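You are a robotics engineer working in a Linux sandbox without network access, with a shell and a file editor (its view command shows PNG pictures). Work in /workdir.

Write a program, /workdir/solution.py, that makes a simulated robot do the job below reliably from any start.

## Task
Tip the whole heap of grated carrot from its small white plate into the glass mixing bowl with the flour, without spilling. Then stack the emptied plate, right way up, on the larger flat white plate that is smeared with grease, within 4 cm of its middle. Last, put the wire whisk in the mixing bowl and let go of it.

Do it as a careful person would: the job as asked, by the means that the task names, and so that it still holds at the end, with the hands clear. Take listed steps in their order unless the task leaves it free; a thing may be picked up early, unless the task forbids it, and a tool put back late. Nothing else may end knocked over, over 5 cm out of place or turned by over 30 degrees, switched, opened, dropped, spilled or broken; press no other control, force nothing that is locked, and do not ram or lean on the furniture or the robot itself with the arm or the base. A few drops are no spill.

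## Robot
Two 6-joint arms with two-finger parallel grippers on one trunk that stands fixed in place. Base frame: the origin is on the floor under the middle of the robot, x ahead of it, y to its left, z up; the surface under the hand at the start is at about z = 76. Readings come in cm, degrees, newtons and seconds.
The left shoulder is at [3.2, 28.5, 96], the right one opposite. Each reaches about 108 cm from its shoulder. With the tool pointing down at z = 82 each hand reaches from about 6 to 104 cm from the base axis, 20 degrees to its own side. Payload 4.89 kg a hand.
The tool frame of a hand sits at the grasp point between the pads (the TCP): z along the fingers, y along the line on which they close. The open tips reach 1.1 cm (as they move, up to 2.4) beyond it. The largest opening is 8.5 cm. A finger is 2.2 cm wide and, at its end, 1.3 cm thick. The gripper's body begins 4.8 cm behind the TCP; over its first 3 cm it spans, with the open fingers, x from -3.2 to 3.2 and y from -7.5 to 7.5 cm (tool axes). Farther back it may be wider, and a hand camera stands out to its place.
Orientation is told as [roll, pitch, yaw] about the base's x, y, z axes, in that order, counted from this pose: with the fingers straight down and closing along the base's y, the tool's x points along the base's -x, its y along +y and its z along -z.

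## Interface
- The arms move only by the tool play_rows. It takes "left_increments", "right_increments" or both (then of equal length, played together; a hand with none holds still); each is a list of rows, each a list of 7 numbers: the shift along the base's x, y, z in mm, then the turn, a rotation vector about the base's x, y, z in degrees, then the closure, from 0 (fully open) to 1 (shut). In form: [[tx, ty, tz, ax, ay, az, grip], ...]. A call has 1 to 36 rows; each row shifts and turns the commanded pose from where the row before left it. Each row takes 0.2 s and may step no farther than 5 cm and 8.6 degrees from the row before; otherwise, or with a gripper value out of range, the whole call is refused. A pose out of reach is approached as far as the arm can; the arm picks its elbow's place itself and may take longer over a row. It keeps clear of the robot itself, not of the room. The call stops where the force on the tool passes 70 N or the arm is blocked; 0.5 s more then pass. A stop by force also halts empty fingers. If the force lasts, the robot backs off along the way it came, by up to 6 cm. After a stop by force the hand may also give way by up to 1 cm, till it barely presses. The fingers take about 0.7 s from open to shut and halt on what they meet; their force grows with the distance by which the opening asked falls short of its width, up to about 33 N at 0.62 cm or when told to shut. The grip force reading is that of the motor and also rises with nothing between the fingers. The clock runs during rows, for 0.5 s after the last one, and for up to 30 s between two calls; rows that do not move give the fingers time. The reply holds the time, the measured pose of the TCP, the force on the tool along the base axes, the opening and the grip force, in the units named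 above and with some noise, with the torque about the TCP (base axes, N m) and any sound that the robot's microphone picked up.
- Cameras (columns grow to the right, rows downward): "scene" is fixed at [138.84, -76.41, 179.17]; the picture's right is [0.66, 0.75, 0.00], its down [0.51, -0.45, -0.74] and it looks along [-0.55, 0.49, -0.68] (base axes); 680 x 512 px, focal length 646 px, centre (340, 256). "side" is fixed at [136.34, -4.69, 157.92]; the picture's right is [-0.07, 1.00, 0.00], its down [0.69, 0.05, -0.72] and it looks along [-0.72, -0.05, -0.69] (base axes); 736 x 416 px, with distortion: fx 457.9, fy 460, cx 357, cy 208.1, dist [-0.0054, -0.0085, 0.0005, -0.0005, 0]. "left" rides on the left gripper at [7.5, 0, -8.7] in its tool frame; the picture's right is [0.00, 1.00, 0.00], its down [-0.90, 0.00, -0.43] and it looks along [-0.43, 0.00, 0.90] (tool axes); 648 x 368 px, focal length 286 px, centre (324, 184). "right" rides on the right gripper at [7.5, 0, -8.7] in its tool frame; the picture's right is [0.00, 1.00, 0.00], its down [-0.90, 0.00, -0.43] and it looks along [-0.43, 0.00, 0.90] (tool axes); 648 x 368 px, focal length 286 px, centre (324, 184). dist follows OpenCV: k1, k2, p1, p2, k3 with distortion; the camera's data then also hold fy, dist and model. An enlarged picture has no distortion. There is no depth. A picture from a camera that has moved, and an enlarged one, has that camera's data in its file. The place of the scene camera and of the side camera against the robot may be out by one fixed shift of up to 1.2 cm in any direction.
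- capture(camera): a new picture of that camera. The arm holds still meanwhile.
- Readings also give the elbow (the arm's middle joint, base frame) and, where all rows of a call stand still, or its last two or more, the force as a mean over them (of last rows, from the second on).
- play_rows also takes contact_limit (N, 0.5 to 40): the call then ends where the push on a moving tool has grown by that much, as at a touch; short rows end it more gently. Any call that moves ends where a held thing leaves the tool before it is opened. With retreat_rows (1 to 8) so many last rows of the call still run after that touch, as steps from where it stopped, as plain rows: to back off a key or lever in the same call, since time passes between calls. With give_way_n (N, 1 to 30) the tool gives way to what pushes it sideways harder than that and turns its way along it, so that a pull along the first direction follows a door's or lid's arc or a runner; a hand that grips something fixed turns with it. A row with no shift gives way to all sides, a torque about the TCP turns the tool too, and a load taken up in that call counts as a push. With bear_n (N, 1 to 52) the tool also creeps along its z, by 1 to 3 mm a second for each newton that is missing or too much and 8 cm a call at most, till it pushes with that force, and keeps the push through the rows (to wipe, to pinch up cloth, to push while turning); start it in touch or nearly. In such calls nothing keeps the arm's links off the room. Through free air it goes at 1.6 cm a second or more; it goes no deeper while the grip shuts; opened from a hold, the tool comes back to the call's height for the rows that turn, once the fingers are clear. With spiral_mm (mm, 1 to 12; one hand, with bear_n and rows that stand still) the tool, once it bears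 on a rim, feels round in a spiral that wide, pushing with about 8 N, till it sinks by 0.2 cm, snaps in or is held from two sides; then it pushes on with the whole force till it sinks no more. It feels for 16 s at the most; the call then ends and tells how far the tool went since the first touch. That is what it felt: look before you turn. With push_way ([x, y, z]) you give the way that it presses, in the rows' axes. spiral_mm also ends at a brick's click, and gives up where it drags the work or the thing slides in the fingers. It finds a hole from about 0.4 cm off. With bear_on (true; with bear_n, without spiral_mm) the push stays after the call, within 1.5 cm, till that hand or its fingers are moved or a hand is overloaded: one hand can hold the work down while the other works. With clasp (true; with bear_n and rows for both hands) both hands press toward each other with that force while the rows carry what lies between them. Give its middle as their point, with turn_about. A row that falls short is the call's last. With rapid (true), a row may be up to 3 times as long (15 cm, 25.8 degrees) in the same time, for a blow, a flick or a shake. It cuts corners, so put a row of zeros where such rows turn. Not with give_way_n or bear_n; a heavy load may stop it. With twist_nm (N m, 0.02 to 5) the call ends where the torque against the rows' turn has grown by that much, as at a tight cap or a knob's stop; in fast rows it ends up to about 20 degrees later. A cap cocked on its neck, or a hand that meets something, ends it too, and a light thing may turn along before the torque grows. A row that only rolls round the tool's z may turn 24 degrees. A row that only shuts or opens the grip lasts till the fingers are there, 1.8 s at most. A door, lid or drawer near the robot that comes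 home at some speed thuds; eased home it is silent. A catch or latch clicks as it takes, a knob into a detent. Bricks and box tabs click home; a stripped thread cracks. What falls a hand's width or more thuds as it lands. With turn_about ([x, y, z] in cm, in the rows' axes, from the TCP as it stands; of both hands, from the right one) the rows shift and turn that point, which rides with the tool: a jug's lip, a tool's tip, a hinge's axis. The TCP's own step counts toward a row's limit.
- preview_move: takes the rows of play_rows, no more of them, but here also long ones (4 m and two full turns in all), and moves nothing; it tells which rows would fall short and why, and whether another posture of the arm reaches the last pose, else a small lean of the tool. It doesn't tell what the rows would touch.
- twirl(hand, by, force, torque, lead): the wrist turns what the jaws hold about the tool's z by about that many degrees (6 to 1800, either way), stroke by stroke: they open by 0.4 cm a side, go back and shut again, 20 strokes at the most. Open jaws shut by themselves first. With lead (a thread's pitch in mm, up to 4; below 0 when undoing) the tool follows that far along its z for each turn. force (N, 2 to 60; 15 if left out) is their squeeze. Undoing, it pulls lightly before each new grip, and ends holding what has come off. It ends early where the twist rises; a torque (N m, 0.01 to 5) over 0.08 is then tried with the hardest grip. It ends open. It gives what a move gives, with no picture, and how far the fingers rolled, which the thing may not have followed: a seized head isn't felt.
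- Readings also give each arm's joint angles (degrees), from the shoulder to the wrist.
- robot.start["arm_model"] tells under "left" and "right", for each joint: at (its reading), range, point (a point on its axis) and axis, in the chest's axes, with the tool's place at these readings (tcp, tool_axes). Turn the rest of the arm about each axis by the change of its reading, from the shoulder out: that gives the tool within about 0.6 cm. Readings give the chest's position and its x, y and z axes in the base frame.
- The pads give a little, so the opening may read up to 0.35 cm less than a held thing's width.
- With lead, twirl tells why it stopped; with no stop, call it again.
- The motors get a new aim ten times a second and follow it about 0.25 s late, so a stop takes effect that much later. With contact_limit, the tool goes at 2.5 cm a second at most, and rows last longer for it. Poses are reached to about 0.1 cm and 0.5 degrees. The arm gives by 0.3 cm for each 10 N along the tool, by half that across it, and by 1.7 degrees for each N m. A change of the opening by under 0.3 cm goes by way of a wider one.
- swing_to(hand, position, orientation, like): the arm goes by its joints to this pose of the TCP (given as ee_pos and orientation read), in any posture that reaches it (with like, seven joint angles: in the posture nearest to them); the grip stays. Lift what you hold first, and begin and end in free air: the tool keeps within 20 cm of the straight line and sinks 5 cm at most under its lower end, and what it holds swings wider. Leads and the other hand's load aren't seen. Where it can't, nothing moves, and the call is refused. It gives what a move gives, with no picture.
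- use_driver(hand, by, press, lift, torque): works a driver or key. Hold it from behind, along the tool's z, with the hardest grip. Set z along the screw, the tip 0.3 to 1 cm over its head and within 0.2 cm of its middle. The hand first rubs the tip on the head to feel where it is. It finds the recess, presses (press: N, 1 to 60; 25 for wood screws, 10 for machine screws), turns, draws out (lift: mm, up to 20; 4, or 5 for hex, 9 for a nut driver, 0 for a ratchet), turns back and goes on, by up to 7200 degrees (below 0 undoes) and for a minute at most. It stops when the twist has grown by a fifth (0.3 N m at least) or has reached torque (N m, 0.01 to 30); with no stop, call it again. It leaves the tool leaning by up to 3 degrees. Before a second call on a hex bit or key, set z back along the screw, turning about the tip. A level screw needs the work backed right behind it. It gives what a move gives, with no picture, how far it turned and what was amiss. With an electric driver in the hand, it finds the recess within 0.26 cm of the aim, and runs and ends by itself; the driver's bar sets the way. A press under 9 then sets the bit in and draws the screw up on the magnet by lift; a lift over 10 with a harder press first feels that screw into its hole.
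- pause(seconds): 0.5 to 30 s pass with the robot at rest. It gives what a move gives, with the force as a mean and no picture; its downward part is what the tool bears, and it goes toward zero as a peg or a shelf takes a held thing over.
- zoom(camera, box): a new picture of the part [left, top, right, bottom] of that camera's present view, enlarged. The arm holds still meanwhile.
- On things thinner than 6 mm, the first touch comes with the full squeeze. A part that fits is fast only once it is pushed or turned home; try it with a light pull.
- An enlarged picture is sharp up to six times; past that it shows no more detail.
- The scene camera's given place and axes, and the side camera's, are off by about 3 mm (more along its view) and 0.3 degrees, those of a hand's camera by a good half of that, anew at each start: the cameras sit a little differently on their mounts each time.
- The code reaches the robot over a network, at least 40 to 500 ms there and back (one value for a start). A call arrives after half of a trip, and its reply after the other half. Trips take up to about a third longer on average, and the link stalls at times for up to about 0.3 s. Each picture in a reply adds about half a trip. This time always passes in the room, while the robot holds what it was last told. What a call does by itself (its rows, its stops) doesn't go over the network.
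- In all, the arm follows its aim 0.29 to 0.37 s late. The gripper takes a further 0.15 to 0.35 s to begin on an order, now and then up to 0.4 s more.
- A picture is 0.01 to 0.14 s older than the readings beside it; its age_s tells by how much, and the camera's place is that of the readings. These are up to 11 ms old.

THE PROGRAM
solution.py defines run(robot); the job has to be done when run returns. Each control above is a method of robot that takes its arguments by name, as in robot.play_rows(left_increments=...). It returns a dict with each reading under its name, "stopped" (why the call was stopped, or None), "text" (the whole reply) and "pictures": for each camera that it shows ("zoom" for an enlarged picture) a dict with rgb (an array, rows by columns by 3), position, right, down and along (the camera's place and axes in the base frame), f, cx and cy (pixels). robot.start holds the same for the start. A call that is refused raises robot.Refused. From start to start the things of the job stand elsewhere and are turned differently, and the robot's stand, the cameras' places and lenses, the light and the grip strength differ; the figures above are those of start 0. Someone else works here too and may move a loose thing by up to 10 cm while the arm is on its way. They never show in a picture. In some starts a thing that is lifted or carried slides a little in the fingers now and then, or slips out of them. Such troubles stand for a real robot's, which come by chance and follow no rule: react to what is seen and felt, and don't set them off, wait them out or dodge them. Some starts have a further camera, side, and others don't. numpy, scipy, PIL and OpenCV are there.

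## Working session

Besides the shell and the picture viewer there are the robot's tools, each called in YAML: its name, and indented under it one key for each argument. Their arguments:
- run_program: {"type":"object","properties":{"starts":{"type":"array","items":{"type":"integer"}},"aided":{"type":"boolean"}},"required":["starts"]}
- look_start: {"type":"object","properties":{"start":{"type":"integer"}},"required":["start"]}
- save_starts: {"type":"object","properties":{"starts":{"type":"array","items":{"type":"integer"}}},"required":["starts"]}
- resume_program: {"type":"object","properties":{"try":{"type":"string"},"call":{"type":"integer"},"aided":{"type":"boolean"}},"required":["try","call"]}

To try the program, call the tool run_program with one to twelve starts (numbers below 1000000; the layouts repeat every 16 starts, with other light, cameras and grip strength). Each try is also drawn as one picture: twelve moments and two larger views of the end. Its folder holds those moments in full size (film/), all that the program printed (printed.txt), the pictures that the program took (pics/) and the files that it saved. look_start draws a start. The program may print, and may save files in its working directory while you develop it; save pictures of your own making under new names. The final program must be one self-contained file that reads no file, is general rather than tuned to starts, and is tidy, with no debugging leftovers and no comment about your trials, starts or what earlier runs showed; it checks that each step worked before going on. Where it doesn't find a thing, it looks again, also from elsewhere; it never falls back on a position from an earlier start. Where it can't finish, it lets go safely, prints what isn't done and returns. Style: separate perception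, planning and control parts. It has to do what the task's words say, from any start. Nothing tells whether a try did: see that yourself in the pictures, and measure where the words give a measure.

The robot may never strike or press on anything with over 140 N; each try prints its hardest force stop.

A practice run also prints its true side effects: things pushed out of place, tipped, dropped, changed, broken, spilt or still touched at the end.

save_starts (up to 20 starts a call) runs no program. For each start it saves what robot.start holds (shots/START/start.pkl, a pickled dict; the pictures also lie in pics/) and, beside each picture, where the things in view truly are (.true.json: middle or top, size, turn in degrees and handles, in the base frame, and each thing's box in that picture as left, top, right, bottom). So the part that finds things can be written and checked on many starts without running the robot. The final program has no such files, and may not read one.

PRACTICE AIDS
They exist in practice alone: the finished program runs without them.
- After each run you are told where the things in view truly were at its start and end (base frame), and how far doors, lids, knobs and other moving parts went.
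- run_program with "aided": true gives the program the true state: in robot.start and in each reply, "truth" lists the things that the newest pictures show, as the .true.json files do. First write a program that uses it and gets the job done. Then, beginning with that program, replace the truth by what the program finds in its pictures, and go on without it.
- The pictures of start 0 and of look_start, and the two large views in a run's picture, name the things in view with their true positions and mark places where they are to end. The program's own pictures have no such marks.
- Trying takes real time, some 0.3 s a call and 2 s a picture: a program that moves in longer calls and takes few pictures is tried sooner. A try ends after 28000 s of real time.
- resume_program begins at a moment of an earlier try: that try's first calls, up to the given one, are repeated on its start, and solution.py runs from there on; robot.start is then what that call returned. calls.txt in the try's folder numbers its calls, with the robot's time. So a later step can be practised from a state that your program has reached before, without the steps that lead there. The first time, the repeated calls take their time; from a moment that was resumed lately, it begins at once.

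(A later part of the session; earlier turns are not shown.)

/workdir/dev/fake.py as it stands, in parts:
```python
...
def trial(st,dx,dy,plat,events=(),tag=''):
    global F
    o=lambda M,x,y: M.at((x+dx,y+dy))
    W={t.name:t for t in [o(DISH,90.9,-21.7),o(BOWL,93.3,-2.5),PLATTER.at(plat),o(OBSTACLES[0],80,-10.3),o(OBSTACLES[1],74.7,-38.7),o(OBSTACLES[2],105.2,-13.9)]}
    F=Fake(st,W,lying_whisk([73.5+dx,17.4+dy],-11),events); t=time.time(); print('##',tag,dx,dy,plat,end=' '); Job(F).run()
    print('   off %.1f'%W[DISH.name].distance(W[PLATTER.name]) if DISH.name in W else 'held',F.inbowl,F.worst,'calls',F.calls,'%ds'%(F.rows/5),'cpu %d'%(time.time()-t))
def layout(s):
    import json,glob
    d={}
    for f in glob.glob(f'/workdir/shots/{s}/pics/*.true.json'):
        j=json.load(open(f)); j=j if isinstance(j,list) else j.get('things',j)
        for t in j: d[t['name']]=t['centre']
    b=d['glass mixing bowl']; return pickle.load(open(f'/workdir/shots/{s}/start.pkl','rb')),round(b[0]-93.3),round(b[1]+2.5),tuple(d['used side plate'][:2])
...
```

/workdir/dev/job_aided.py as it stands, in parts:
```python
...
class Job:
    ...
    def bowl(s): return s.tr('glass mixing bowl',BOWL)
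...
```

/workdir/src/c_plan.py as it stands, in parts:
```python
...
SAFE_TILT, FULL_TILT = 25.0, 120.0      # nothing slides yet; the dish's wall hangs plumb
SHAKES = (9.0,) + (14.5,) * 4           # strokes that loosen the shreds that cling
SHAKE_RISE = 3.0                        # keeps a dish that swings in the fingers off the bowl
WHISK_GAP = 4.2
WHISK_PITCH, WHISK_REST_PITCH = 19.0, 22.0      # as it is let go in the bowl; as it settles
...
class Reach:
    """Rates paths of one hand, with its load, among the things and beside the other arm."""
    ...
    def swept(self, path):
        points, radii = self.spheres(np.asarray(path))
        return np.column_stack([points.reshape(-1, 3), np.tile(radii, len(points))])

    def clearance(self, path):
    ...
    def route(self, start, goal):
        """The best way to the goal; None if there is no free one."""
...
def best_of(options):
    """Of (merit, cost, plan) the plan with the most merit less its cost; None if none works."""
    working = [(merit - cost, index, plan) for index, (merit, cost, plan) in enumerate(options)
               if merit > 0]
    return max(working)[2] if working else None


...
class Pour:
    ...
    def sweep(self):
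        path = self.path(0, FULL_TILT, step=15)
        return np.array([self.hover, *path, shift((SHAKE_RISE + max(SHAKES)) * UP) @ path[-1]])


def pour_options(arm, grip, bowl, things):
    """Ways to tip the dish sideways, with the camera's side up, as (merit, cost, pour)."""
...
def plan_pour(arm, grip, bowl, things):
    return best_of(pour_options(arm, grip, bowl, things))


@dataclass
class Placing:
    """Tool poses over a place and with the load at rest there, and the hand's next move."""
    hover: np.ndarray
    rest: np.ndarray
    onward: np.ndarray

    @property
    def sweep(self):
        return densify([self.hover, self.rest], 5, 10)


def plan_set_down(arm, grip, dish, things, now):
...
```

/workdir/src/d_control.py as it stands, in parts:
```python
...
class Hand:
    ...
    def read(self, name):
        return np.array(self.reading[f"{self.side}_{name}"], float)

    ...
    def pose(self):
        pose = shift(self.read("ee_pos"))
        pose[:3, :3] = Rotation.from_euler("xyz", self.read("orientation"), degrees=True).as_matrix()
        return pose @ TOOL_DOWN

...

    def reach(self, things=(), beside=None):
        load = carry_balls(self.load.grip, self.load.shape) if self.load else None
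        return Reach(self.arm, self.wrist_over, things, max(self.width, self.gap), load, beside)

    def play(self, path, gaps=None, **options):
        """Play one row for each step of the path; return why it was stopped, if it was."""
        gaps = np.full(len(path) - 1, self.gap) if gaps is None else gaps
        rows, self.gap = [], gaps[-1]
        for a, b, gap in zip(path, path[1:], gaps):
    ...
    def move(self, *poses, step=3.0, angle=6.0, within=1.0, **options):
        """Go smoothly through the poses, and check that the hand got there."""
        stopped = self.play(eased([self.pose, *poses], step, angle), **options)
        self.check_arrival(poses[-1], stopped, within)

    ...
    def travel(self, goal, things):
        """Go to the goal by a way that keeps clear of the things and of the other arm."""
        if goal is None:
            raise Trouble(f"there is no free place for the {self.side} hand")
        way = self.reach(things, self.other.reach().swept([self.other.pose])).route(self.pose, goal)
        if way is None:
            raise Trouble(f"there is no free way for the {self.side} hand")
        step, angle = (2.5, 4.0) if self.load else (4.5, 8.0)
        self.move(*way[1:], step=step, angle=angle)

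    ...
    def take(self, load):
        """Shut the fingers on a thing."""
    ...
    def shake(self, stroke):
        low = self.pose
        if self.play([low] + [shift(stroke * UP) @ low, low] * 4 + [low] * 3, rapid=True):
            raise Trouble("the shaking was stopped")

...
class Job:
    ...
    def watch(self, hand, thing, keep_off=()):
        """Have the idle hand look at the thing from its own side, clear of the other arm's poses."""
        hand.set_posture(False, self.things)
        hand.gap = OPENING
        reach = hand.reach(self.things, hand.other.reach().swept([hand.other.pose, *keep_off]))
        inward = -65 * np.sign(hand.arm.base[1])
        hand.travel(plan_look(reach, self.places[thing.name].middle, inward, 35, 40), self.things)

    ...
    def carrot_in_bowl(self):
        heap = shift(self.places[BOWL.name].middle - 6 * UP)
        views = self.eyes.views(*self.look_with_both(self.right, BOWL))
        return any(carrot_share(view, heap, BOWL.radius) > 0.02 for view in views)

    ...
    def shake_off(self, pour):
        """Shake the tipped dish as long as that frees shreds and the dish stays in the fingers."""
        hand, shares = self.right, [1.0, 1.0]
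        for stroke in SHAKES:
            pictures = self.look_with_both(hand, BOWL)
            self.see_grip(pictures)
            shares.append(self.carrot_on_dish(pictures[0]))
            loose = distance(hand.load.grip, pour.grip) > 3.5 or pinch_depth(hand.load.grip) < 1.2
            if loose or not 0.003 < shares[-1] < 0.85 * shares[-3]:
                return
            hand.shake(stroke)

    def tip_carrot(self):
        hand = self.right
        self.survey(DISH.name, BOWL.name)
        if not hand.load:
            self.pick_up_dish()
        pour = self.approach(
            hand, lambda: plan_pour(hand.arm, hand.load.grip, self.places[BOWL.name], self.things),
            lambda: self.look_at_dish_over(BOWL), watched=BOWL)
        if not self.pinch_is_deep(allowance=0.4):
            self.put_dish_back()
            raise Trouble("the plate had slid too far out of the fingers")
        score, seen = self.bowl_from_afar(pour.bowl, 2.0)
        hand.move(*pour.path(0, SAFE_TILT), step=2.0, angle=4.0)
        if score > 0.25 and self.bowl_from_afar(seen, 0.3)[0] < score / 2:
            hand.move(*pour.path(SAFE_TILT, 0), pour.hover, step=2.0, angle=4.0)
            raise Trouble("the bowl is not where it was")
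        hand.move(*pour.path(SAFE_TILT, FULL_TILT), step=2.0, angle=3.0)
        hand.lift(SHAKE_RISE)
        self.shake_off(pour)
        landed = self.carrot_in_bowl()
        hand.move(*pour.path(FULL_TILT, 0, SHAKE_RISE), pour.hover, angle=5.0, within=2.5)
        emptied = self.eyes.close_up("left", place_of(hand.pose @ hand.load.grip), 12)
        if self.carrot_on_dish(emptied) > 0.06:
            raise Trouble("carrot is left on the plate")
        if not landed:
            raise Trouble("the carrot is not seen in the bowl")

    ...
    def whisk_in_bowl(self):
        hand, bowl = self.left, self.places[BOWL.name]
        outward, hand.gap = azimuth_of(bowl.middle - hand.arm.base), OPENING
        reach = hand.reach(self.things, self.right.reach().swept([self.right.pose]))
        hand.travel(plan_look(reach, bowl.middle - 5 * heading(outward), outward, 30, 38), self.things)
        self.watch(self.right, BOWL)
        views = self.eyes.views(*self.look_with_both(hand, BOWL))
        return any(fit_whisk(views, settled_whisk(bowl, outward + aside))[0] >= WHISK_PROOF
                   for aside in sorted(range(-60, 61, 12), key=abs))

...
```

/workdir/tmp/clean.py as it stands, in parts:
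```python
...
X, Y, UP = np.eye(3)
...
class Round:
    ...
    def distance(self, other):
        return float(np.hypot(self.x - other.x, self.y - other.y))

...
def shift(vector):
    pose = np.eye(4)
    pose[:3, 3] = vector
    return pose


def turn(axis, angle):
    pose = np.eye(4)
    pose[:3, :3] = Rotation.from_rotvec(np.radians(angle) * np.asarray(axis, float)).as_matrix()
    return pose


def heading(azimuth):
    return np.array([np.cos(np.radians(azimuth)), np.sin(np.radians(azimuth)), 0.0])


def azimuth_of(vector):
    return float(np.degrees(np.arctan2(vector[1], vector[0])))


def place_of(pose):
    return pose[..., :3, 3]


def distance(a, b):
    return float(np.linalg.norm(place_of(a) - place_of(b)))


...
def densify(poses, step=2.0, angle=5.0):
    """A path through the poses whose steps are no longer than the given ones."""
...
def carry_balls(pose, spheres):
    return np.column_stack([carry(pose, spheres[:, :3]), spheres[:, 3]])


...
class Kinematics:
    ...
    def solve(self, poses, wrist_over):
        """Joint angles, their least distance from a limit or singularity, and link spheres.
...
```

```bash
cd /workdir && python3 - <<'EOF'
def sub(path, old, new):
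    s = open(path).read()
    assert s.count(old) == 1, (path, old, s.count(old))
    open(path, 'w').write(s.replace(old, new))
sub('src/c_plan.py',
'''SHAKES = (9.0,) + (14.5,) * 4           # strokes that loosen the shreds that cling
SHAKE_RISE = 3.0                        # keeps a dish that swings in the fingers off the bowl
''',
'''STROKE = 14.5                           # of a shake that loosens the shreds that cling
SHAKES = [(FULL_TILT, 0.6 * STROKE)] + [(170.0, STROKE)] * 3    # as (tilt, stroke)
SHAKE_RISE = 3.0                        # keeps a dish that swings in the fingers off the bowl
''')
sub('src/c_plan.py','shift((SHAKE_RISE + max(SHAKES)) * UP)','shift((SHAKE_RISE + STROKE) * UP)')
sub('src/c_plan.py',
'''    return best_of(pour_options(arm, grip, bowl, things))
''',
'''    return best_of(pour_options(arm, grip, bowl, things))


def plan_shake(reach, pose, grip, bowl, tilt):
    """The tool's pose with the dish low over the bowl, tipped as near to the tilt as room allows."""
    dish, options = pose @ grip, []
    way, present = heading(azimuth_of(dish[:3, 2])), np.degrees(np.arccos(max(-1.0, dish[2, 2])))
    for less, aside, height in product((0, 10, 20, 35, 50), (0, -15, 15), (10, 13, 16, 19)):
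        if tilt - less >= FULL_TILT:
            spin = turn(UP, aside) @ turn(np.cross(UP, way), tilt - less - present)
            goal = shift(bowl.middle + 1.5 * way + height * UP) @ spin @ shift(-place_of(dish)) @ pose
            merit = reach.merit(densify([pose, goal, shift(STROKE * UP) @ goal], 3, 8)[1:])
            options.append((merit, less / 60 + abs(aside) / 200 + height / 40, goal))
    return best_of(options)
''')
sub('src/d_control.py',
'''        """Shake the tipped dish as long as that frees shreds and the dish stays in the fingers."""
        hand, shares = self.right, [1.0, 1.0]
        for stroke in SHAKES:
''',
'''        """Turn the dish over and shake it, while that frees shreds and it stays in the fingers."""
        hand, shares = self.right, [1.0, 1.0]
        for tilt, stroke in SHAKES:
''')
sub('src/d_control.py',
'''            if loose or not 0.003 < shares[-1] < 0.85 * shares[-3]:
                return
            hand.shake(stroke)
''',
'''            goal = plan_shake(hand.reach_among(self.things), hand.pose, hand.load.grip, pour.bowl, tilt)
            if loose or goal is None or not 0.003 < shares[-1] < 0.85 * shares[-3]:
                return
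            hand.move(goal, step=1.5, angle=3.0, within=2.5)
            hand.shake(stroke)
''')
sub('src/d_control.py',
'''        self.shake_off(pour)
        landed = self.carrot_in_bowl()
''',
'''        landed = self.carrot_in_bowl()
        self.shake_off(pour)
''')
sub('src/d_control.py',
'''    def reach(self, things=(), beside=None):
        load = carry_balls(self.load.grip, self.load.shape) if self.load else None
        return Reach(self.arm, self.wrist_over, things, max(self.width, self.gap), load, beside)
''',
'''    def reach(self, things=(), beside=None):
        load = carry_balls(self.load.grip, self.load.shape) if self.load else None
        return Reach(self.arm, self.wrist_over, things, max(self.width, self.gap), load, beside)

    def reach_among(self, things, keep_off=()):
        """Its reach among the things, beside the other arm and the poses that arm is to take."""
        return self.reach(things, self.other.reach().swept([self.other.pose, *keep_off]))
''')
sub('src/d_control.py',
'''        way = self.reach(things, self.other.reach().swept([self.other.pose])).route(self.pose, goal)
''','''        way = self.reach_among(things).route(self.pose, goal)
''')
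sub('src/d_control.py',
'''        reach = hand.reach(self.things, hand.other.reach().swept([hand.other.pose, *keep_off]))
        inward = -65 * np.sign(hand.arm.base[1])
''','''        reach, inward = hand.reach_among(self.things, keep_off), -65 * np.sign(hand.arm.base[1])
''')
sub('src/d_control.py',
'''        reach = hand.reach(self.things, self.right.reach().swept([self.right.pose]))
''','''        reach = hand.reach_among(self.things)
''')
EOF
cat > dev/fake5.py <<'EOF'
exec(open('/workdir/dev/fake.py').read().split("if __name__")[0])
import itertools
_sh=itertools.cycle([0.05,0.03,0.02,0.01])
def carrot_share(view,pose,radius): return 0.1 if radius>9 else next(_sh) if pose[2,2]<0 else 0.0
_ps=plan_shake
def plan_shake(reach,pose,grip,bowl,tilt):
    t=time.time(); g=_ps(reach,pose,grip,bowl,tilt)
    if g is None: print('None',end=' | '); return g
    D=g@grip; p=densify([pose,g,shift(STROKE*UP)@g],3,8)
    print('%.0f h%.0f m%.1f c%.1f s%.0f'%(np.degrees(np.arccos(D[2,2])),D[2,3]-bowl.z,distance(pose,g),reach.clearance(p[1:]),reach.arm.solve(p,True)[1].min()),end=' | '); return g
for s in map(int,sys.argv[1:]): trial(*layout(s),tag=s)
EOF
(python3 dev/fake5.py 0 1 2 3 4 5 6 7 > tmp/f1.txt 2>&1 &); python3 dev/fake5.py 8 9 10 11 12 13 14 15 > tmp/f2.txt 2>&1; sleep 8; cat tmp/f1.txt tmp/f2.txt | cut -c1-190 | sed -e "s/\[[^]]*\]//g"
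```

```text
## 0 0 -5 (47.2, -23.0) 120 h13 m3.0 c5.6 s20 | 170 h16 m2.0 c4.5 s20 | 170 h16 m0.0 c4.5 s40 | 170 h16 m0.0 c4.5 s40 | The job is done.
   off 0.0 True {'slack': (17.5, ), 'arms': (6.3, ), 'obst': (2.2, )} calls 68 15
## 1 0 5 (47.5, -8.9) 120 h13 m3.0 c5.6 s21 | 170 h16 m2.0 c3.8 s21 | 170 h16 m0.0 c3.8 s40 | 170 h16 m0.0 c3.8 s40 | The job is done.
   off 0.0 True {'slack': (19.3, ), 'arms': (6.4, ), 'obst': (2.3, )} calls 68 151s cp
## 2 5 -5 (51.9, -17.1) 120 h13 m3.0 c5.6 s20 | 170 h16 m2.0 c4.5 s21 | 170 h16 m0.0 c4.5 s39 | 170 h16 m0.0 c4.5 s39 | The job is done.
   off 0.0 True {'slack': (18.1, ), 'arms': (6.7, ), 'obst': (2.3, )} calls 68 15
## 3 0 0 (50.5, -17.3) 120 h13 m3.0 c5.6 s21 | 170 h16 m2.0 c4.3 s21 | 170 h16 m0.0 c4.3 s41 | 170 h16 m0.0 c4.3 s41 | The job is done.
   off 0.0 True {'slack': (20.2, ), 'arms': (7.5, ), 'obst': (2.2, )} calls 68 152s cp
## 4 -5 5 (42.0, -9.3) 120 h13 m3.0 c5.6 s20 | 170 h16 m2.0 c3.7 s20 | 170 h16 m0.0 c3.7 s40 | 170 h16 m0.0 c3.7 s40 | The job is done.
   off 0.0 True {'slack': (19.7, ), 'arms': (6.1, ), 'obst': (2.5, )} calls 68 152s
## 5 0 0 (47.6, -6.7) 120 h13 m3.0 c5.6 s21 | 170 h16 m2.0 c4.3 s21 | 170 h16 m0.0 c4.3 s41 | 170 h16 m0.0 c4.3 s41 | The job is done.
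   off 0.0 True {'slack': (19.8, ), 'arms': (5.9, ), 'obst': (2.2, )} calls 68 15
## 6 5 5 (58.4, -12.9) 120 h13 m3.0 c5.6 s26 | 170 h16 m2.6 c4.5 s33 | 170 h16 m0.0 c4.5 s36 | 170 h16 m0.0 c4.5 s36 | The job is done.
   off 0.0 True {'slack': (11.9, ), 'arms': (8.0, ), 'obst': (2.1, )} calls 68 151s cp
## 7 0 5 (48.1, -9.4) 120 h13 m3.0 c5.6 s21 | 170 h16 m2.0 c3.8 s21 | 170 h16 m0.0 c3.8 s40 | 170 h16 m0.0 c3.8 s40 | The job is done.
   off 0.0 True {'slack': (18.9, ), 'arms': (6.1, ), 'obst': (2.3, )} calls 68 151s cp
## 8 0 0 (51.3, -18.8) 120 h13 m3.0 c5.6 s21 | 170 h16 m2.0 c4.3 s21 | 170 h16 m0.0 c4.3 s41 | 170 h16 m0.0 c4.3 s41 | The job is done.
   off 0.0 True {'slack': (18.7, ), 'arms': (7.3, ), 'obst': (2.2, )} calls 68 152s cp
## 9 0 5 (51.2, 3.6) 120 h13 m3.0 c5.6 s21 | 170 h16 m2.0 c3.8 s21 | 170 h16 m0.0 c3.8 s40 | 170 h16 m0.0 c3.8 s40 | The job is done.
   off 0.0 True {'slack': (20.6, ), 'arms': (7.6, ), 'obst': (2.3, )} calls 68 151s cpu 1
## 10 -5 0 (40.5, -16.9) 120 h13 m3.0 c5.6 s19 | 170 h16 m2.0 c4.0 s19 | 170 h16 m0.0 c4.0 s39 | 170 h16 m0.0 c4.0 s39 | The job is done.
   off 0.0 True {'slack': (17.0, ), 'arms': (6.1, ), 'obst': (2.5, )} calls 68 153
## 11 0 -5 (48.4, -21.0) 120 h13 m3.0 c5.6 s20 | 170 h16 m2.0 c4.5 s20 | 170 h16 m0.0 c4.5 s40 | 170 h16 m0.0 c4.5 s40 | The job is done.
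   off 0.0 True {'slack': (17.5, ), 'arms': (6.1, ), 'obst': (2.2, )} calls 68 15
## 12 5 0 (51.9, -12.3) 120 h13 m3.0 c5.6 s29 | 170 h16 m2.0 c4.4 s37 | 170 h16 m0.0 c4.4 s40 | 170 h16 m0.0 c4.4 s40 | The job is done.
   off 0.0 True {'slack': (14.0, ), 'arms': (7.5, ), 'obst': (2.3, )} calls 68 154s cpu 8
## 13 0 0 (52.3, -20.2) 120 h13 m3.0 c5.6 s21 | 170 h16 m2.0 c4.3 s21 | 170 h16 m0.0 c4.3 s41 | 170 h16 m0.0 c4.3 s41 | The job is done.
   off 0.0 True {'slack': (17.5, ), 'arms': (6.7, ), 'obst': (2.2, )} calls 68 15
## 14 0 5 (50.6, -11.7) 120 h13 m3.0 c5.6 s21 | 170 h16 m2.0 c3.8 s21 | 170 h16 m0.0 c3.8 s40 | 170 h16 m0.0 c3.8 s40 | The job is done.
   off 0.0 True {'slack': (17.7, ), 'arms': (6.4, ), 'obst': (2.3, )} calls 68 15
## 15 0 -5 (51.3, -11.8) 120 h13 m3.0 c5.6 s20 | 170 h16 m2.0 c4.5 s20 | 170 h16 m0.0 c4.5 s40 | 170 h16 m0.0 c4.5 s40 | The job is done.
   off 0.0 True {'slack': (17.4, ), 'arms': (6.3, ), 'obst': (2.2, )} calls 68 15
```

```bash
cd /workdir && cat src/a_head.py src/b_see.py src/c_plan.py src/d_control.py > solution.py && python3 -c "import solution" && awk 'length>106' solution.py; rm -rf __pycache__
```

```text
(no output)
```

run_program:
  starts: [32000,32002,32003,32004,32006,32007,32009,32010,32012,32013,32014,32015]
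  aided: false

```text
start 32000: the program ran to its end; ended at 322 s after 113 calls; force stops 0; side effects: none; picture: runs/040_start32000/film.png
truly, at the start (base frame, cm): plate middle [90.9, -26.7, 77.6], turned -90.0 degrees; glass mixing bowl middle [93.3, -7.5, 80.5], turned -90.0 degrees; used side plate middle [47.2, -23.0, 77.0], turned -136.0 degrees; whisk middle [79.4, 11.2, 77.9], turned -11.0 degrees
truly, at the end (base frame, cm): plate middle [47.2, -23.2, 78.1], turned -122.0 degrees; glass mixing bowl middle [93.3, -7.6, 80.5], turned -90.0 degrees; used side plate middle [47.2, -23.0, 77.0], turned -136.0 degrees; whisk middle [89.0, -5.2, 84.4], turned -30.0 degrees; cereal bowl middle [74.5, -43.5, 79.4], turned -90.0 degrees
The job is done.

start 32002: the program ran to its end; ended at 490 s after 166 calls; force stops 0; side effects: none; picture: runs/040_start32002/film.png
truly, at the start (base frame, cm): plate middle [95.9, -26.8, 77.6], turned -90.0 degrees; glass mixing bowl middle [98.3, -7.5, 80.5], turned -90.0 degrees; used side plate middle [51.9, -17.1, 77.0], turned -165.0 degrees; whisk middle [84.4, 11.2, 77.9], turned -11.0 degrees; cereal bowl middle [79.5, -43.5, 79.4], turned -90.0 degrees
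truly, at the end (base frame, cm): plate middle [52.0, -17.1, 78.1], turned -114.0 degrees; glass mixing bowl middle [98.3, -7.6, 80.5], turned -90.0 degrees; used side plate middle [51.9, -17.1, 77.0], turned -165.0 degrees; whisk middle [93.9, -5.2, 84.4], turned -29.0 degrees; cereal bowl middle [79.5, -43.5, 79.4], turned -90.0 degrees
Trying to tip the carrot into the bowl: the plate was sliding out of the fingers.
Trying to tip the carrot into the bowl: the plate was sliding out of the fingers.
The job is done.

start 32003: the program ran to its end; ended at 315 s after 113 calls; force stops 0; side effects: none; picture: runs/040_start32003/film.png
truly, at the start (base frame, cm): plate middle [90.9, -21.8, 77.6], turned -90.0 degrees; glass mixing bowl middle [93.3, -2.5, 80.5], turned -90.0 degrees; used side plate middle [50.5, -17.3, 77.0], turned 15.0 degrees; whisk middle [79.4, 16.2, 77.9], turned -11.0 degrees
truly, at the end (base frame, cm): plate middle [50.2, -17.3, 78.1], turned -101.0 degrees; glass mixing bowl middle [93.2, -2.5, 80.5], turned -90.0 degrees; used side plate middle [50.5, -17.3, 77.0], turned 15.0 degrees; whisk middle [88.9, -0.2, 84.3], turned -27.0 degrees; cereal bowl middle [74.5, -38.5, 79.4], turned -90.0 degrees
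The job is done.

start 32004: the program ran to its end; ended at 403 s after 142 calls; force stops 0; side effects: none; picture: runs/040_start32004/film.png
truly, at the start (base frame, cm): plate middle [85.9, -16.8, 77.6], turned -90.0 degrees; glass mixing bowl middle [88.3, 2.5, 80.5], turned -90.0 degrees; used side plate middle [42.0, -9.3, 77.0], turned 175.0 degrees; whisk middle [74.4, 21.2, 77.9], turned -11.0 degrees; cereal bowl middle [69.5, -33.5, 79.4], turned -90.0 degrees; mug middle [73.8, -4.0, 80.4], turned 134.0 degrees
truly, at the end (base frame, cm): plate middle [42.3, -9.4, 78.1], turned -105.0 degrees; glass mixing bowl middle [88.2, 2.4, 80.5], turned -90.0 degrees; used side plate middle [42.0, -9.3, 77.0], turned 175.0 degrees; whisk middle [83.7, 4.3, 84.3], turned -26.0 degrees; cereal bowl middle [69.5, -33.5, 79.4], turned -90.0 degrees
Trying to put the whisk in the bowl: the whisk slipped out of the fingers.
Trying to put the whisk in the bowl: the whisk slipped out of the fingers.
The job is done.

start 32006: the program ran to its end; ended at 315 s after 117 calls; force stops 0; side effects: none; picture: runs/040_start32006/film.png
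truly, at the start (base frame, cm): plate middle [95.9, -16.8, 77.6], turned -90.0 degrees; glass mixing bowl middle [98.3, 2.5, 80.5], turned -90.0 degrees; used side plate middle [58.4, -12.9, 77.0], turned -171.0 degrees; whisk middle [84.4, 21.2, 77.9], turned -11.0 degrees; cereal bowl middle [79.5, -33.5, 79.4], turned -90.0 degrees
truly, at the end (base frame, cm): plate middle [58.2, -12.5, 78.1], turned -92.0 degrees; glass mixing bowl middle [98.2, 2.4, 80.5], turned -90.0 degrees; used side plate middle [58.4, -12.9, 77.0], turned -171.0 degrees; whisk middle [93.7, 4.2, 84.3], turned -24.0 degrees; cereal bowl middle [79.5, -33.5, 79.4], turned -90.0 degrees
The job is done.

start 32007: the program ran to its end; ended at 310 s after 115 calls; force stops 0; side effects: none; picture: runs/040_start32007/film.png
truly, at the start (base frame, cm): plate middle [90.9, -16.7, 77.6], turned -90.0 degrees; glass mixing bowl middle [93.3, 2.5, 80.5], turned -90.0 degrees; used side plate middle [48.1, -9.4, 77.0], turned -165.0 degrees; whisk middle [79.4, 21.2, 77.9], turned -11.0 degrees
truly, at the end (base frame, cm): plate middle [47.9, -9.4, 78.1], turned -107.0 degrees; glass mixing bowl middle [93.2, 2.5, 80.5], turned -90.0 degrees; used side plate middle [48.1, -9.4, 77.0], turned -165.0 degrees; whisk middle [88.8, 4.5, 84.3], turned -24.0 degrees; cereal bowl middle [74.5, -33.5, 79.4], turned -90.0 degrees
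The job is done.

start 32009: the program ran to its end; ended at 283 s after 106 calls; force stops 0; side effects: none; picture: runs/040_start32009/film.png
truly, at the start (base frame, cm): plate middle [90.9, -16.8, 77.6], turned -90.0 degrees; glass mixing bowl middle [93.3, 2.5, 80.5], turned -90.0 degrees; used side plate middle [51.2, 3.6, 77.0], turned 80.0 degrees; whisk middle [79.4, 21.2, 77.9], turned -11.0 degrees
truly, at the end (base frame, cm): plate middle [51.2, 3.7, 78.1], turned -92.0 degrees; glass mixing bowl middle [93.2, 2.5, 80.5], turned -90.0 degrees; used side plate middle [51.2, 3.6, 77.0], turned 80.0 degrees; whisk middle [88.7, 4.3, 84.4], turned -24.0 degrees; cereal bowl middle [74.5, -33.5, 79.4], turned -90.0 degrees
The job is done.

start 32010: the program ran to its end; ended at 319 s after 114 calls; force stops 0; side effects: none; picture: runs/040_start32010/film.png
truly, at the start (base frame, cm): plate middle [85.9, -21.8, 77.6], turned -90.0 degrees; glass mixing bowl middle [88.3, -2.5, 80.5], turned -90.0 degrees; used side plate middle [40.5, -16.9, 77.0], turned 151.0 degrees; whisk middle [74.4, 16.2, 77.9], turned -11.0 degrees; striped place mat middle [74.6, 16.3, 76.1], turned -90.0 degrees; measuring spoon middle [74.6, 9.7, 77.1], turned 131.0 degrees; egg middle [75.5, 2.1, 78.3], turned -86.0 degrees; baking powder packet middle [81.8, 32.7, 77.1], turned -89.0 degrees; cereal bowl middle [69.5, -38.5, 79.4], turned -90.0 degrees; tub lid middle [88.7, 38.8, 81.6], turned -90.0 degrees
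truly, at the end (base frame, cm): plate middle [40.5, -16.8, 78.1], turned -111.0 degrees; glass mixing bowl middle [88.2, -2.5, 80.5], turned -90.0 degrees; used side plate middle [40.5, -16.9, 77.0], turned 151.0 degrees; whisk middle [83.9, -0.1, 84.4], turned -28.0 degrees; cereal bowl middle [69.5, -38.5, 79.4], turned -90.0 degrees
The job is done.

start 32012: the program ran to its end; ended at 416 s after 149 calls; force stops 0; side effects: none; picture: runs/040_start32012/film.png
truly, at the start (base frame, cm): plate middle [95.9, -21.8, 77.6], turned -90.0 degrees; glass mixing bowl middle [98.3, -2.5, 80.5], turned -90.0 degrees; used side plate middle [51.9, -12.3, 77.0], turned 52.0 degrees; whisk middle [84.4, 16.2, 77.9], turned -11.0 degrees
truly, at the end (base frame, cm): plate middle [51.8, -12.4, 78.1], turned -117.0 degrees; glass mixing bowl middle [98.2, -2.6, 80.5], turned -90.0 degrees; used side plate middle [51.9, -12.3, 77.0], turned 52.0 degrees; whisk middle [93.7, -0.6, 84.1], turned -26.0 degrees; cereal bowl middle [79.5, -38.5, 79.4], turned -90.0 degrees
Trying to tip the carrot into the bowl: the carrot plate slipped out of the fingers.
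The job is done.

start 32013: the program ran to its end; ended at 297 s after 113 calls; force stops 0; side effects: none; picture: runs/040_start32013/film.png
truly, at the start (base frame, cm): plate middle [90.9, -21.8, 77.6], turned -90.0 degrees; glass mixing bowl middle [93.3, -2.5, 80.5], turned -90.0 degrees; used side plate middle [52.3, -20.2, 77.0], turned 152.0 degrees; whisk middle [79.4, 16.2, 77.9], turned -11.0 degrees; cereal bowl middle [74.5, -38.5, 79.4], turned -90.0 degrees; mug middle [78.8, -9.0, 80.4], turned 134.0 degrees; striped place mat middle [79.6, 16.3, 76.1], turned -90.0 degrees
truly, at the end (base frame, cm): plate middle [53.0, -20.7, 78.1], turned -120.0 degrees; glass mixing bowl middle [93.2, -2.5, 80.5], turned -90.0 degrees; used side plate middle [52.3, -20.2, 77.0], turned 152.0 degrees; whisk middle [88.8, -0.4, 84.2], turned -28.0 degrees; cereal bowl middle [74.5, -38.5, 79.4], turned -90.0 degrees
The job is done.

start 32014: the program ran to its end; ended at 361 s after 126 calls; force stops 0; side effects: none; picture: runs/040_start32014/film.png
truly, at the start (base frame, cm): plate middle [90.9, -16.8, 77.6], turned -90.0 degrees; glass mixing bowl middle [93.3, 2.5, 80.5], turned -90.0 degrees; used side plate middle [50.6, -11.7, 77.0], turned -20.0 degrees; whisk middle [79.4, 21.2, 77.9], turned -11.0 degrees; cereal bowl middle [74.5, -33.5, 79.4], turned -90.0 degrees; egg middle [80.5, 7.1, 78.3], turned -86.0 degrees
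truly, at the end (base frame, cm): plate middle [50.7, -11.8, 78.1], turned -104.0 degrees; glass mixing bowl middle [93.2, 2.4, 80.5], turned -90.0 degrees; used side plate middle [50.6, -11.7, 77.0], turned -20.0 degrees; whisk middle [88.6, 4.2, 84.1], turned -25.0 degrees; cereal bowl middle [74.5, -33.5, 79.4], turned -90.0 degrees
Trying to put the whisk in the bowl: the whisk slipped out of the fingers.
The job is done.

start 32015: the program ran to its end; ended at 383 s after 143 calls; force stops 0; side effects: none; picture: runs/040_start32015/film.png
truly, at the start (base frame, cm): plate middle [90.9, -26.8, 77.6], turned -90.0 degrees; glass mixing bowl middle [93.3, -7.5, 80.5], turned -90.0 degrees; used side plate middle [51.3, -11.8, 77.0], turned 3.0 degrees; whisk middle [79.4, 11.2, 77.9], turned -11.0 degrees; cereal bowl middle [74.5, -43.5, 79.4], turned -90.0 degrees; mug middle [78.8, -14.0, 80.4], turned 134.0 degrees
truly, at the end (base frame, cm): plate middle [51.4, -12.0, 78.1], turned -107.0 degrees; glass mixing bowl middle [93.2, -7.6, 80.5], turned -90.0 degrees; used side plate middle [51.3, -11.8, 77.0], turned 3.0 degrees; whisk middle [88.9, -5.2, 84.1], turned -30.0 degrees; cereal bowl middle [74.5, -43.5, 79.4], turned -90.0 degrees
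Trying to tip the carrot into the bowl: the plate was sliding out of the fingers.
The job is done.
```

```bash
cd /workdir && cat > dev/tiles.py <<'EOF'
import glob,cv2,numpy as np,sys
tiles=[]
for d in sorted(glob.glob(f'/workdir/runs/{sys.argv[1]}_start*'),key=lambda d:int(d.split('start')[-1])):
    fs=sorted(glob.glob(d+'/pics/*.png')); names=[f.split('/')[-1] for f in fs]
    # the look at the stacked plate is the (right, zoom) pair before the first lone zoom that precedes a left picture
    ks=[i for i in range(12,len(names)-2) if 'zoom' in names[i] and 'zoom' in names[i-1] and 'right' in names[i-2] and 'right' in names[i+1]]
    tiles.append((d.split('start')[-1],fs[ks[-1]] if ks else fs[0],fs[-1]))
def sheet(k,n,name):
    a=[cv2.putText(cv2.resize(cv2.imread(t[k]),(n,n),interpolation=cv2.INTER_AREA),t[0],(5,20),0,0.7,(0,0,255),2) for t in tiles]
    a+=[0*a[0]]*(-len(a)%4); cv2.imwrite('/workdir/tmp/'+name,np.vstack([np.hstack(a[i:i+4]) for i in range(0,len(a),4)]))
sheet(1,300,'left.png'); sheet(2,380,'end.png')
EOF
python3 dev/tiles.py 040
```

```text
(no output)
```

View /workdir/tmp/left.png

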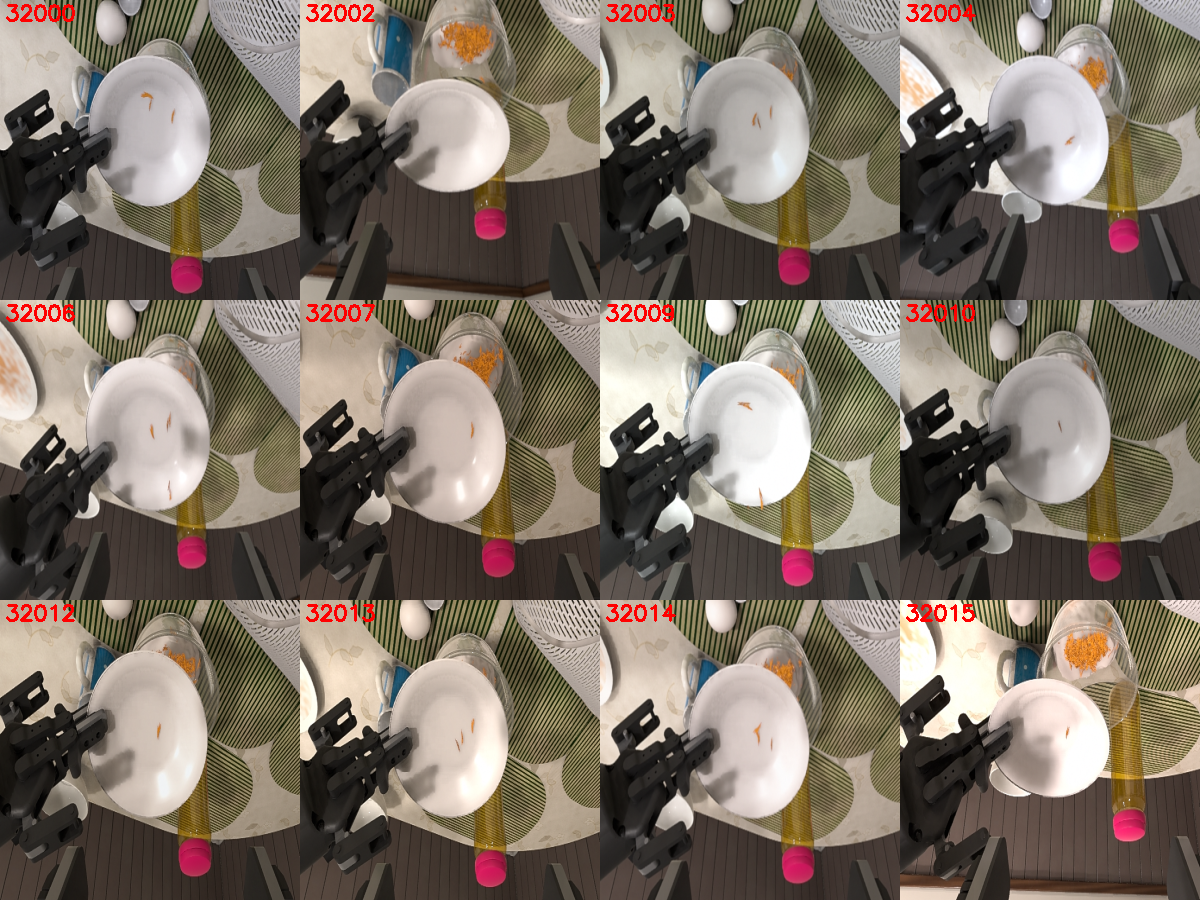

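View /workdir/tmp/end.png

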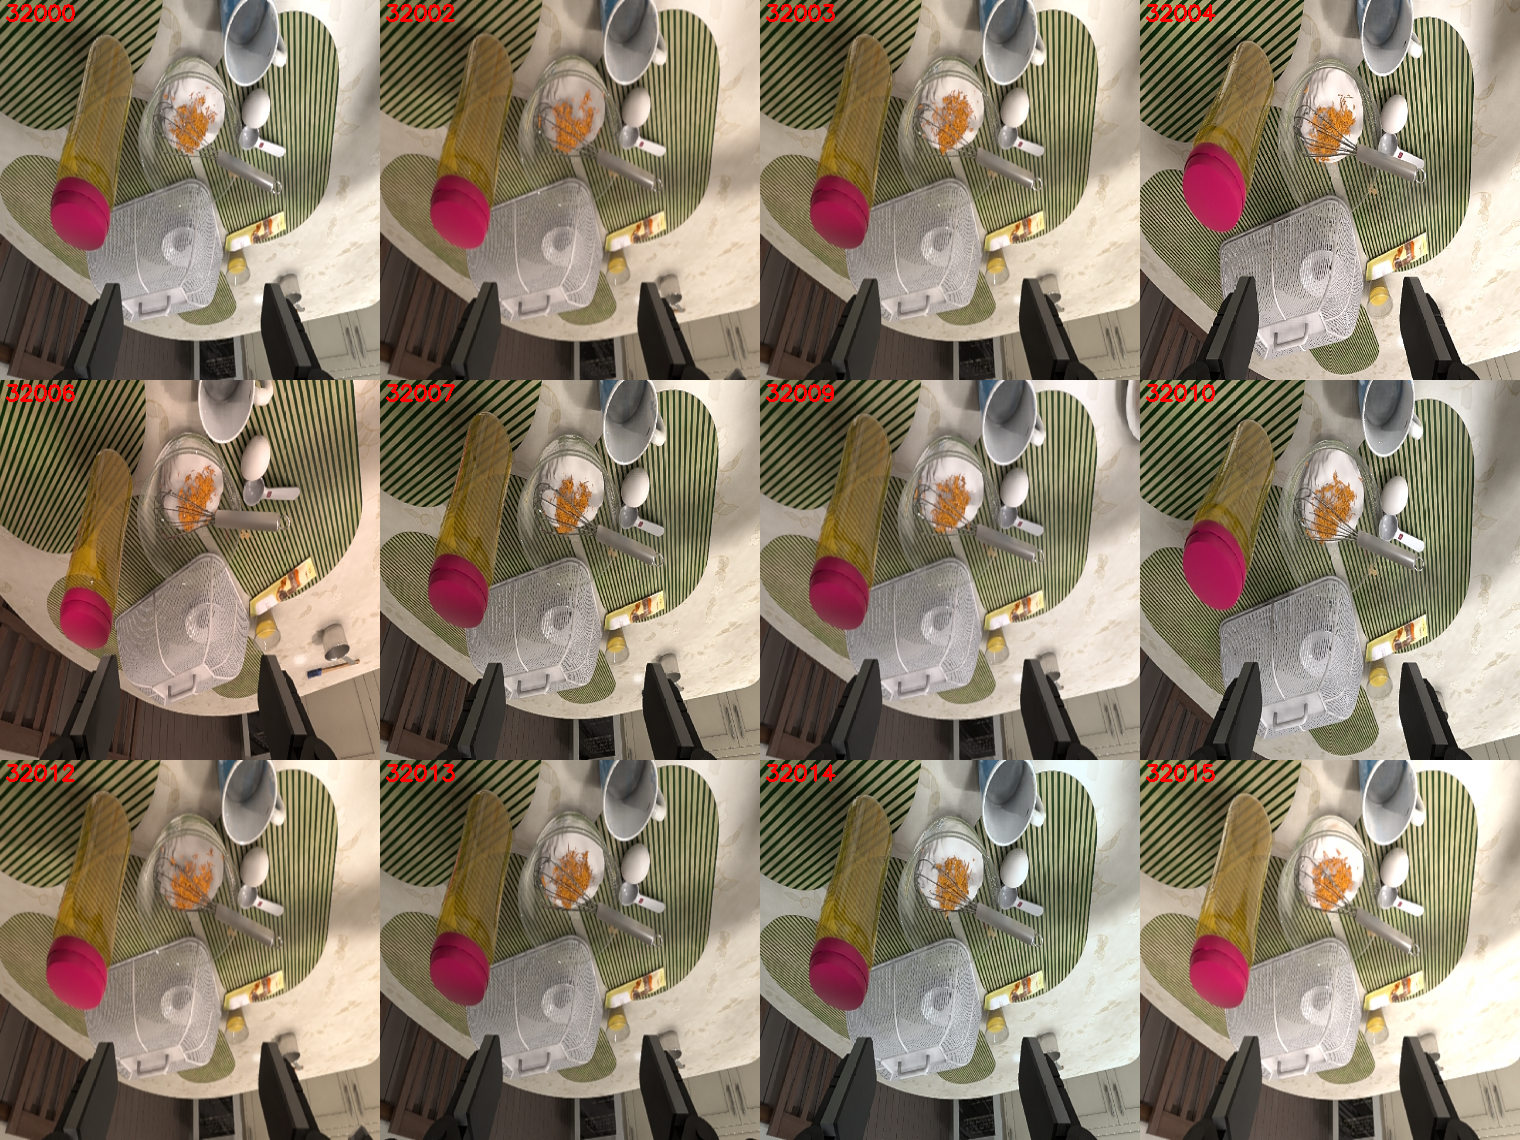

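View /workdir/runs/040_start32012/film.png

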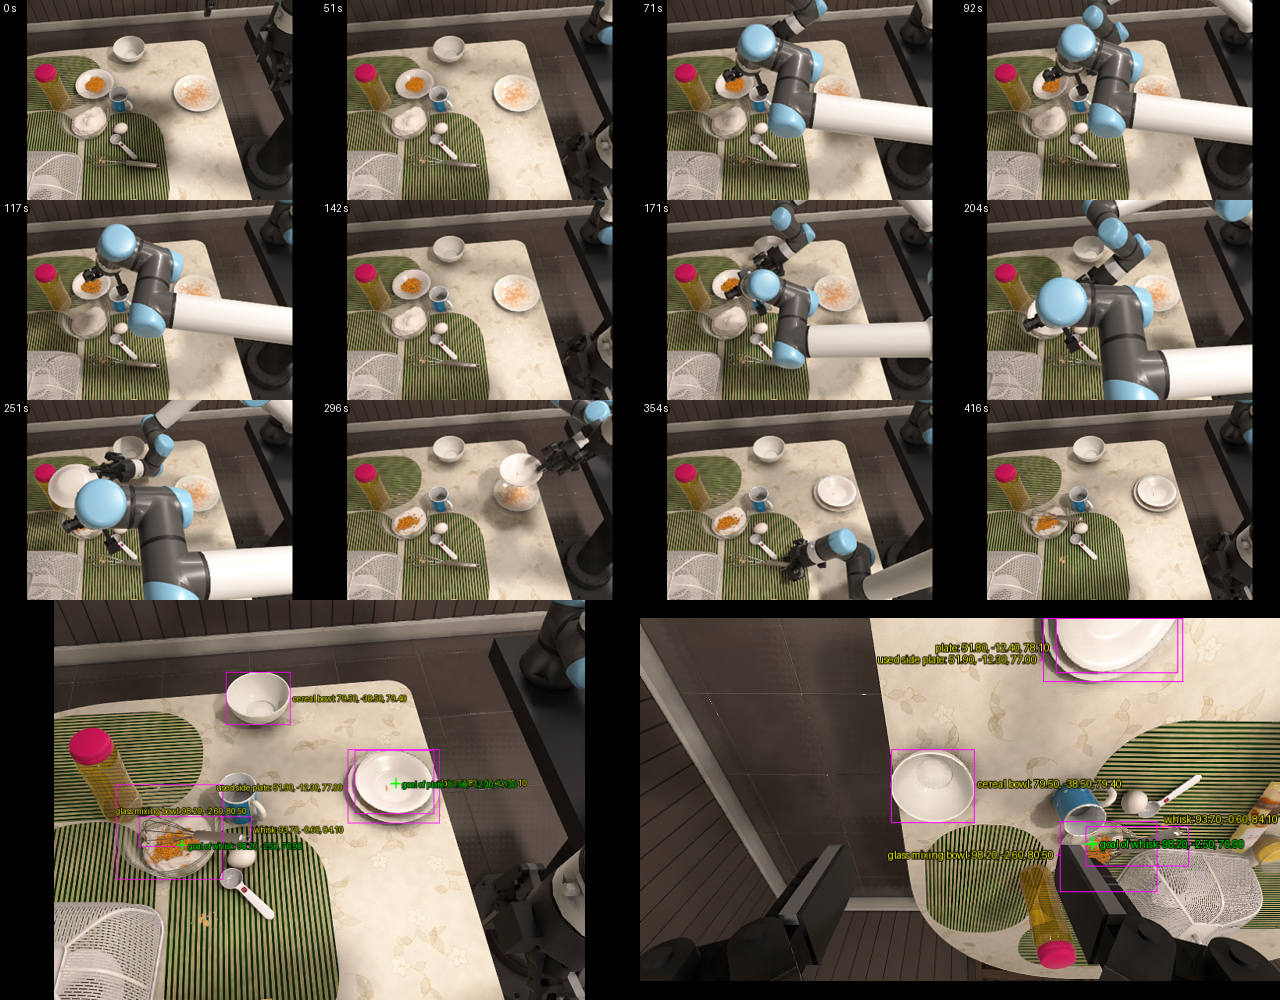

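```bash
cd /workdir && cp solution.py old/solution_overturn.py && mkdir -p old/src4 && cp src/* old/src4/ && for f in runs/02[268]_*/notes.txt; do awk -v f=$f '$1=="round" && $3 !~ /search|survey/ && ($2=="carrot_plate"||$2=="mixing_bowl"||$2=="greasy_plate") {if ($NF!="none" && ($NF^2+$(NF-1)^2)>6) print f, $0} $1=="whisk" {n++} END{if(n>3) print f,"whisk looks",n}' $f; done | cut -c1-170 | head -20
```

```text
(no output)
```

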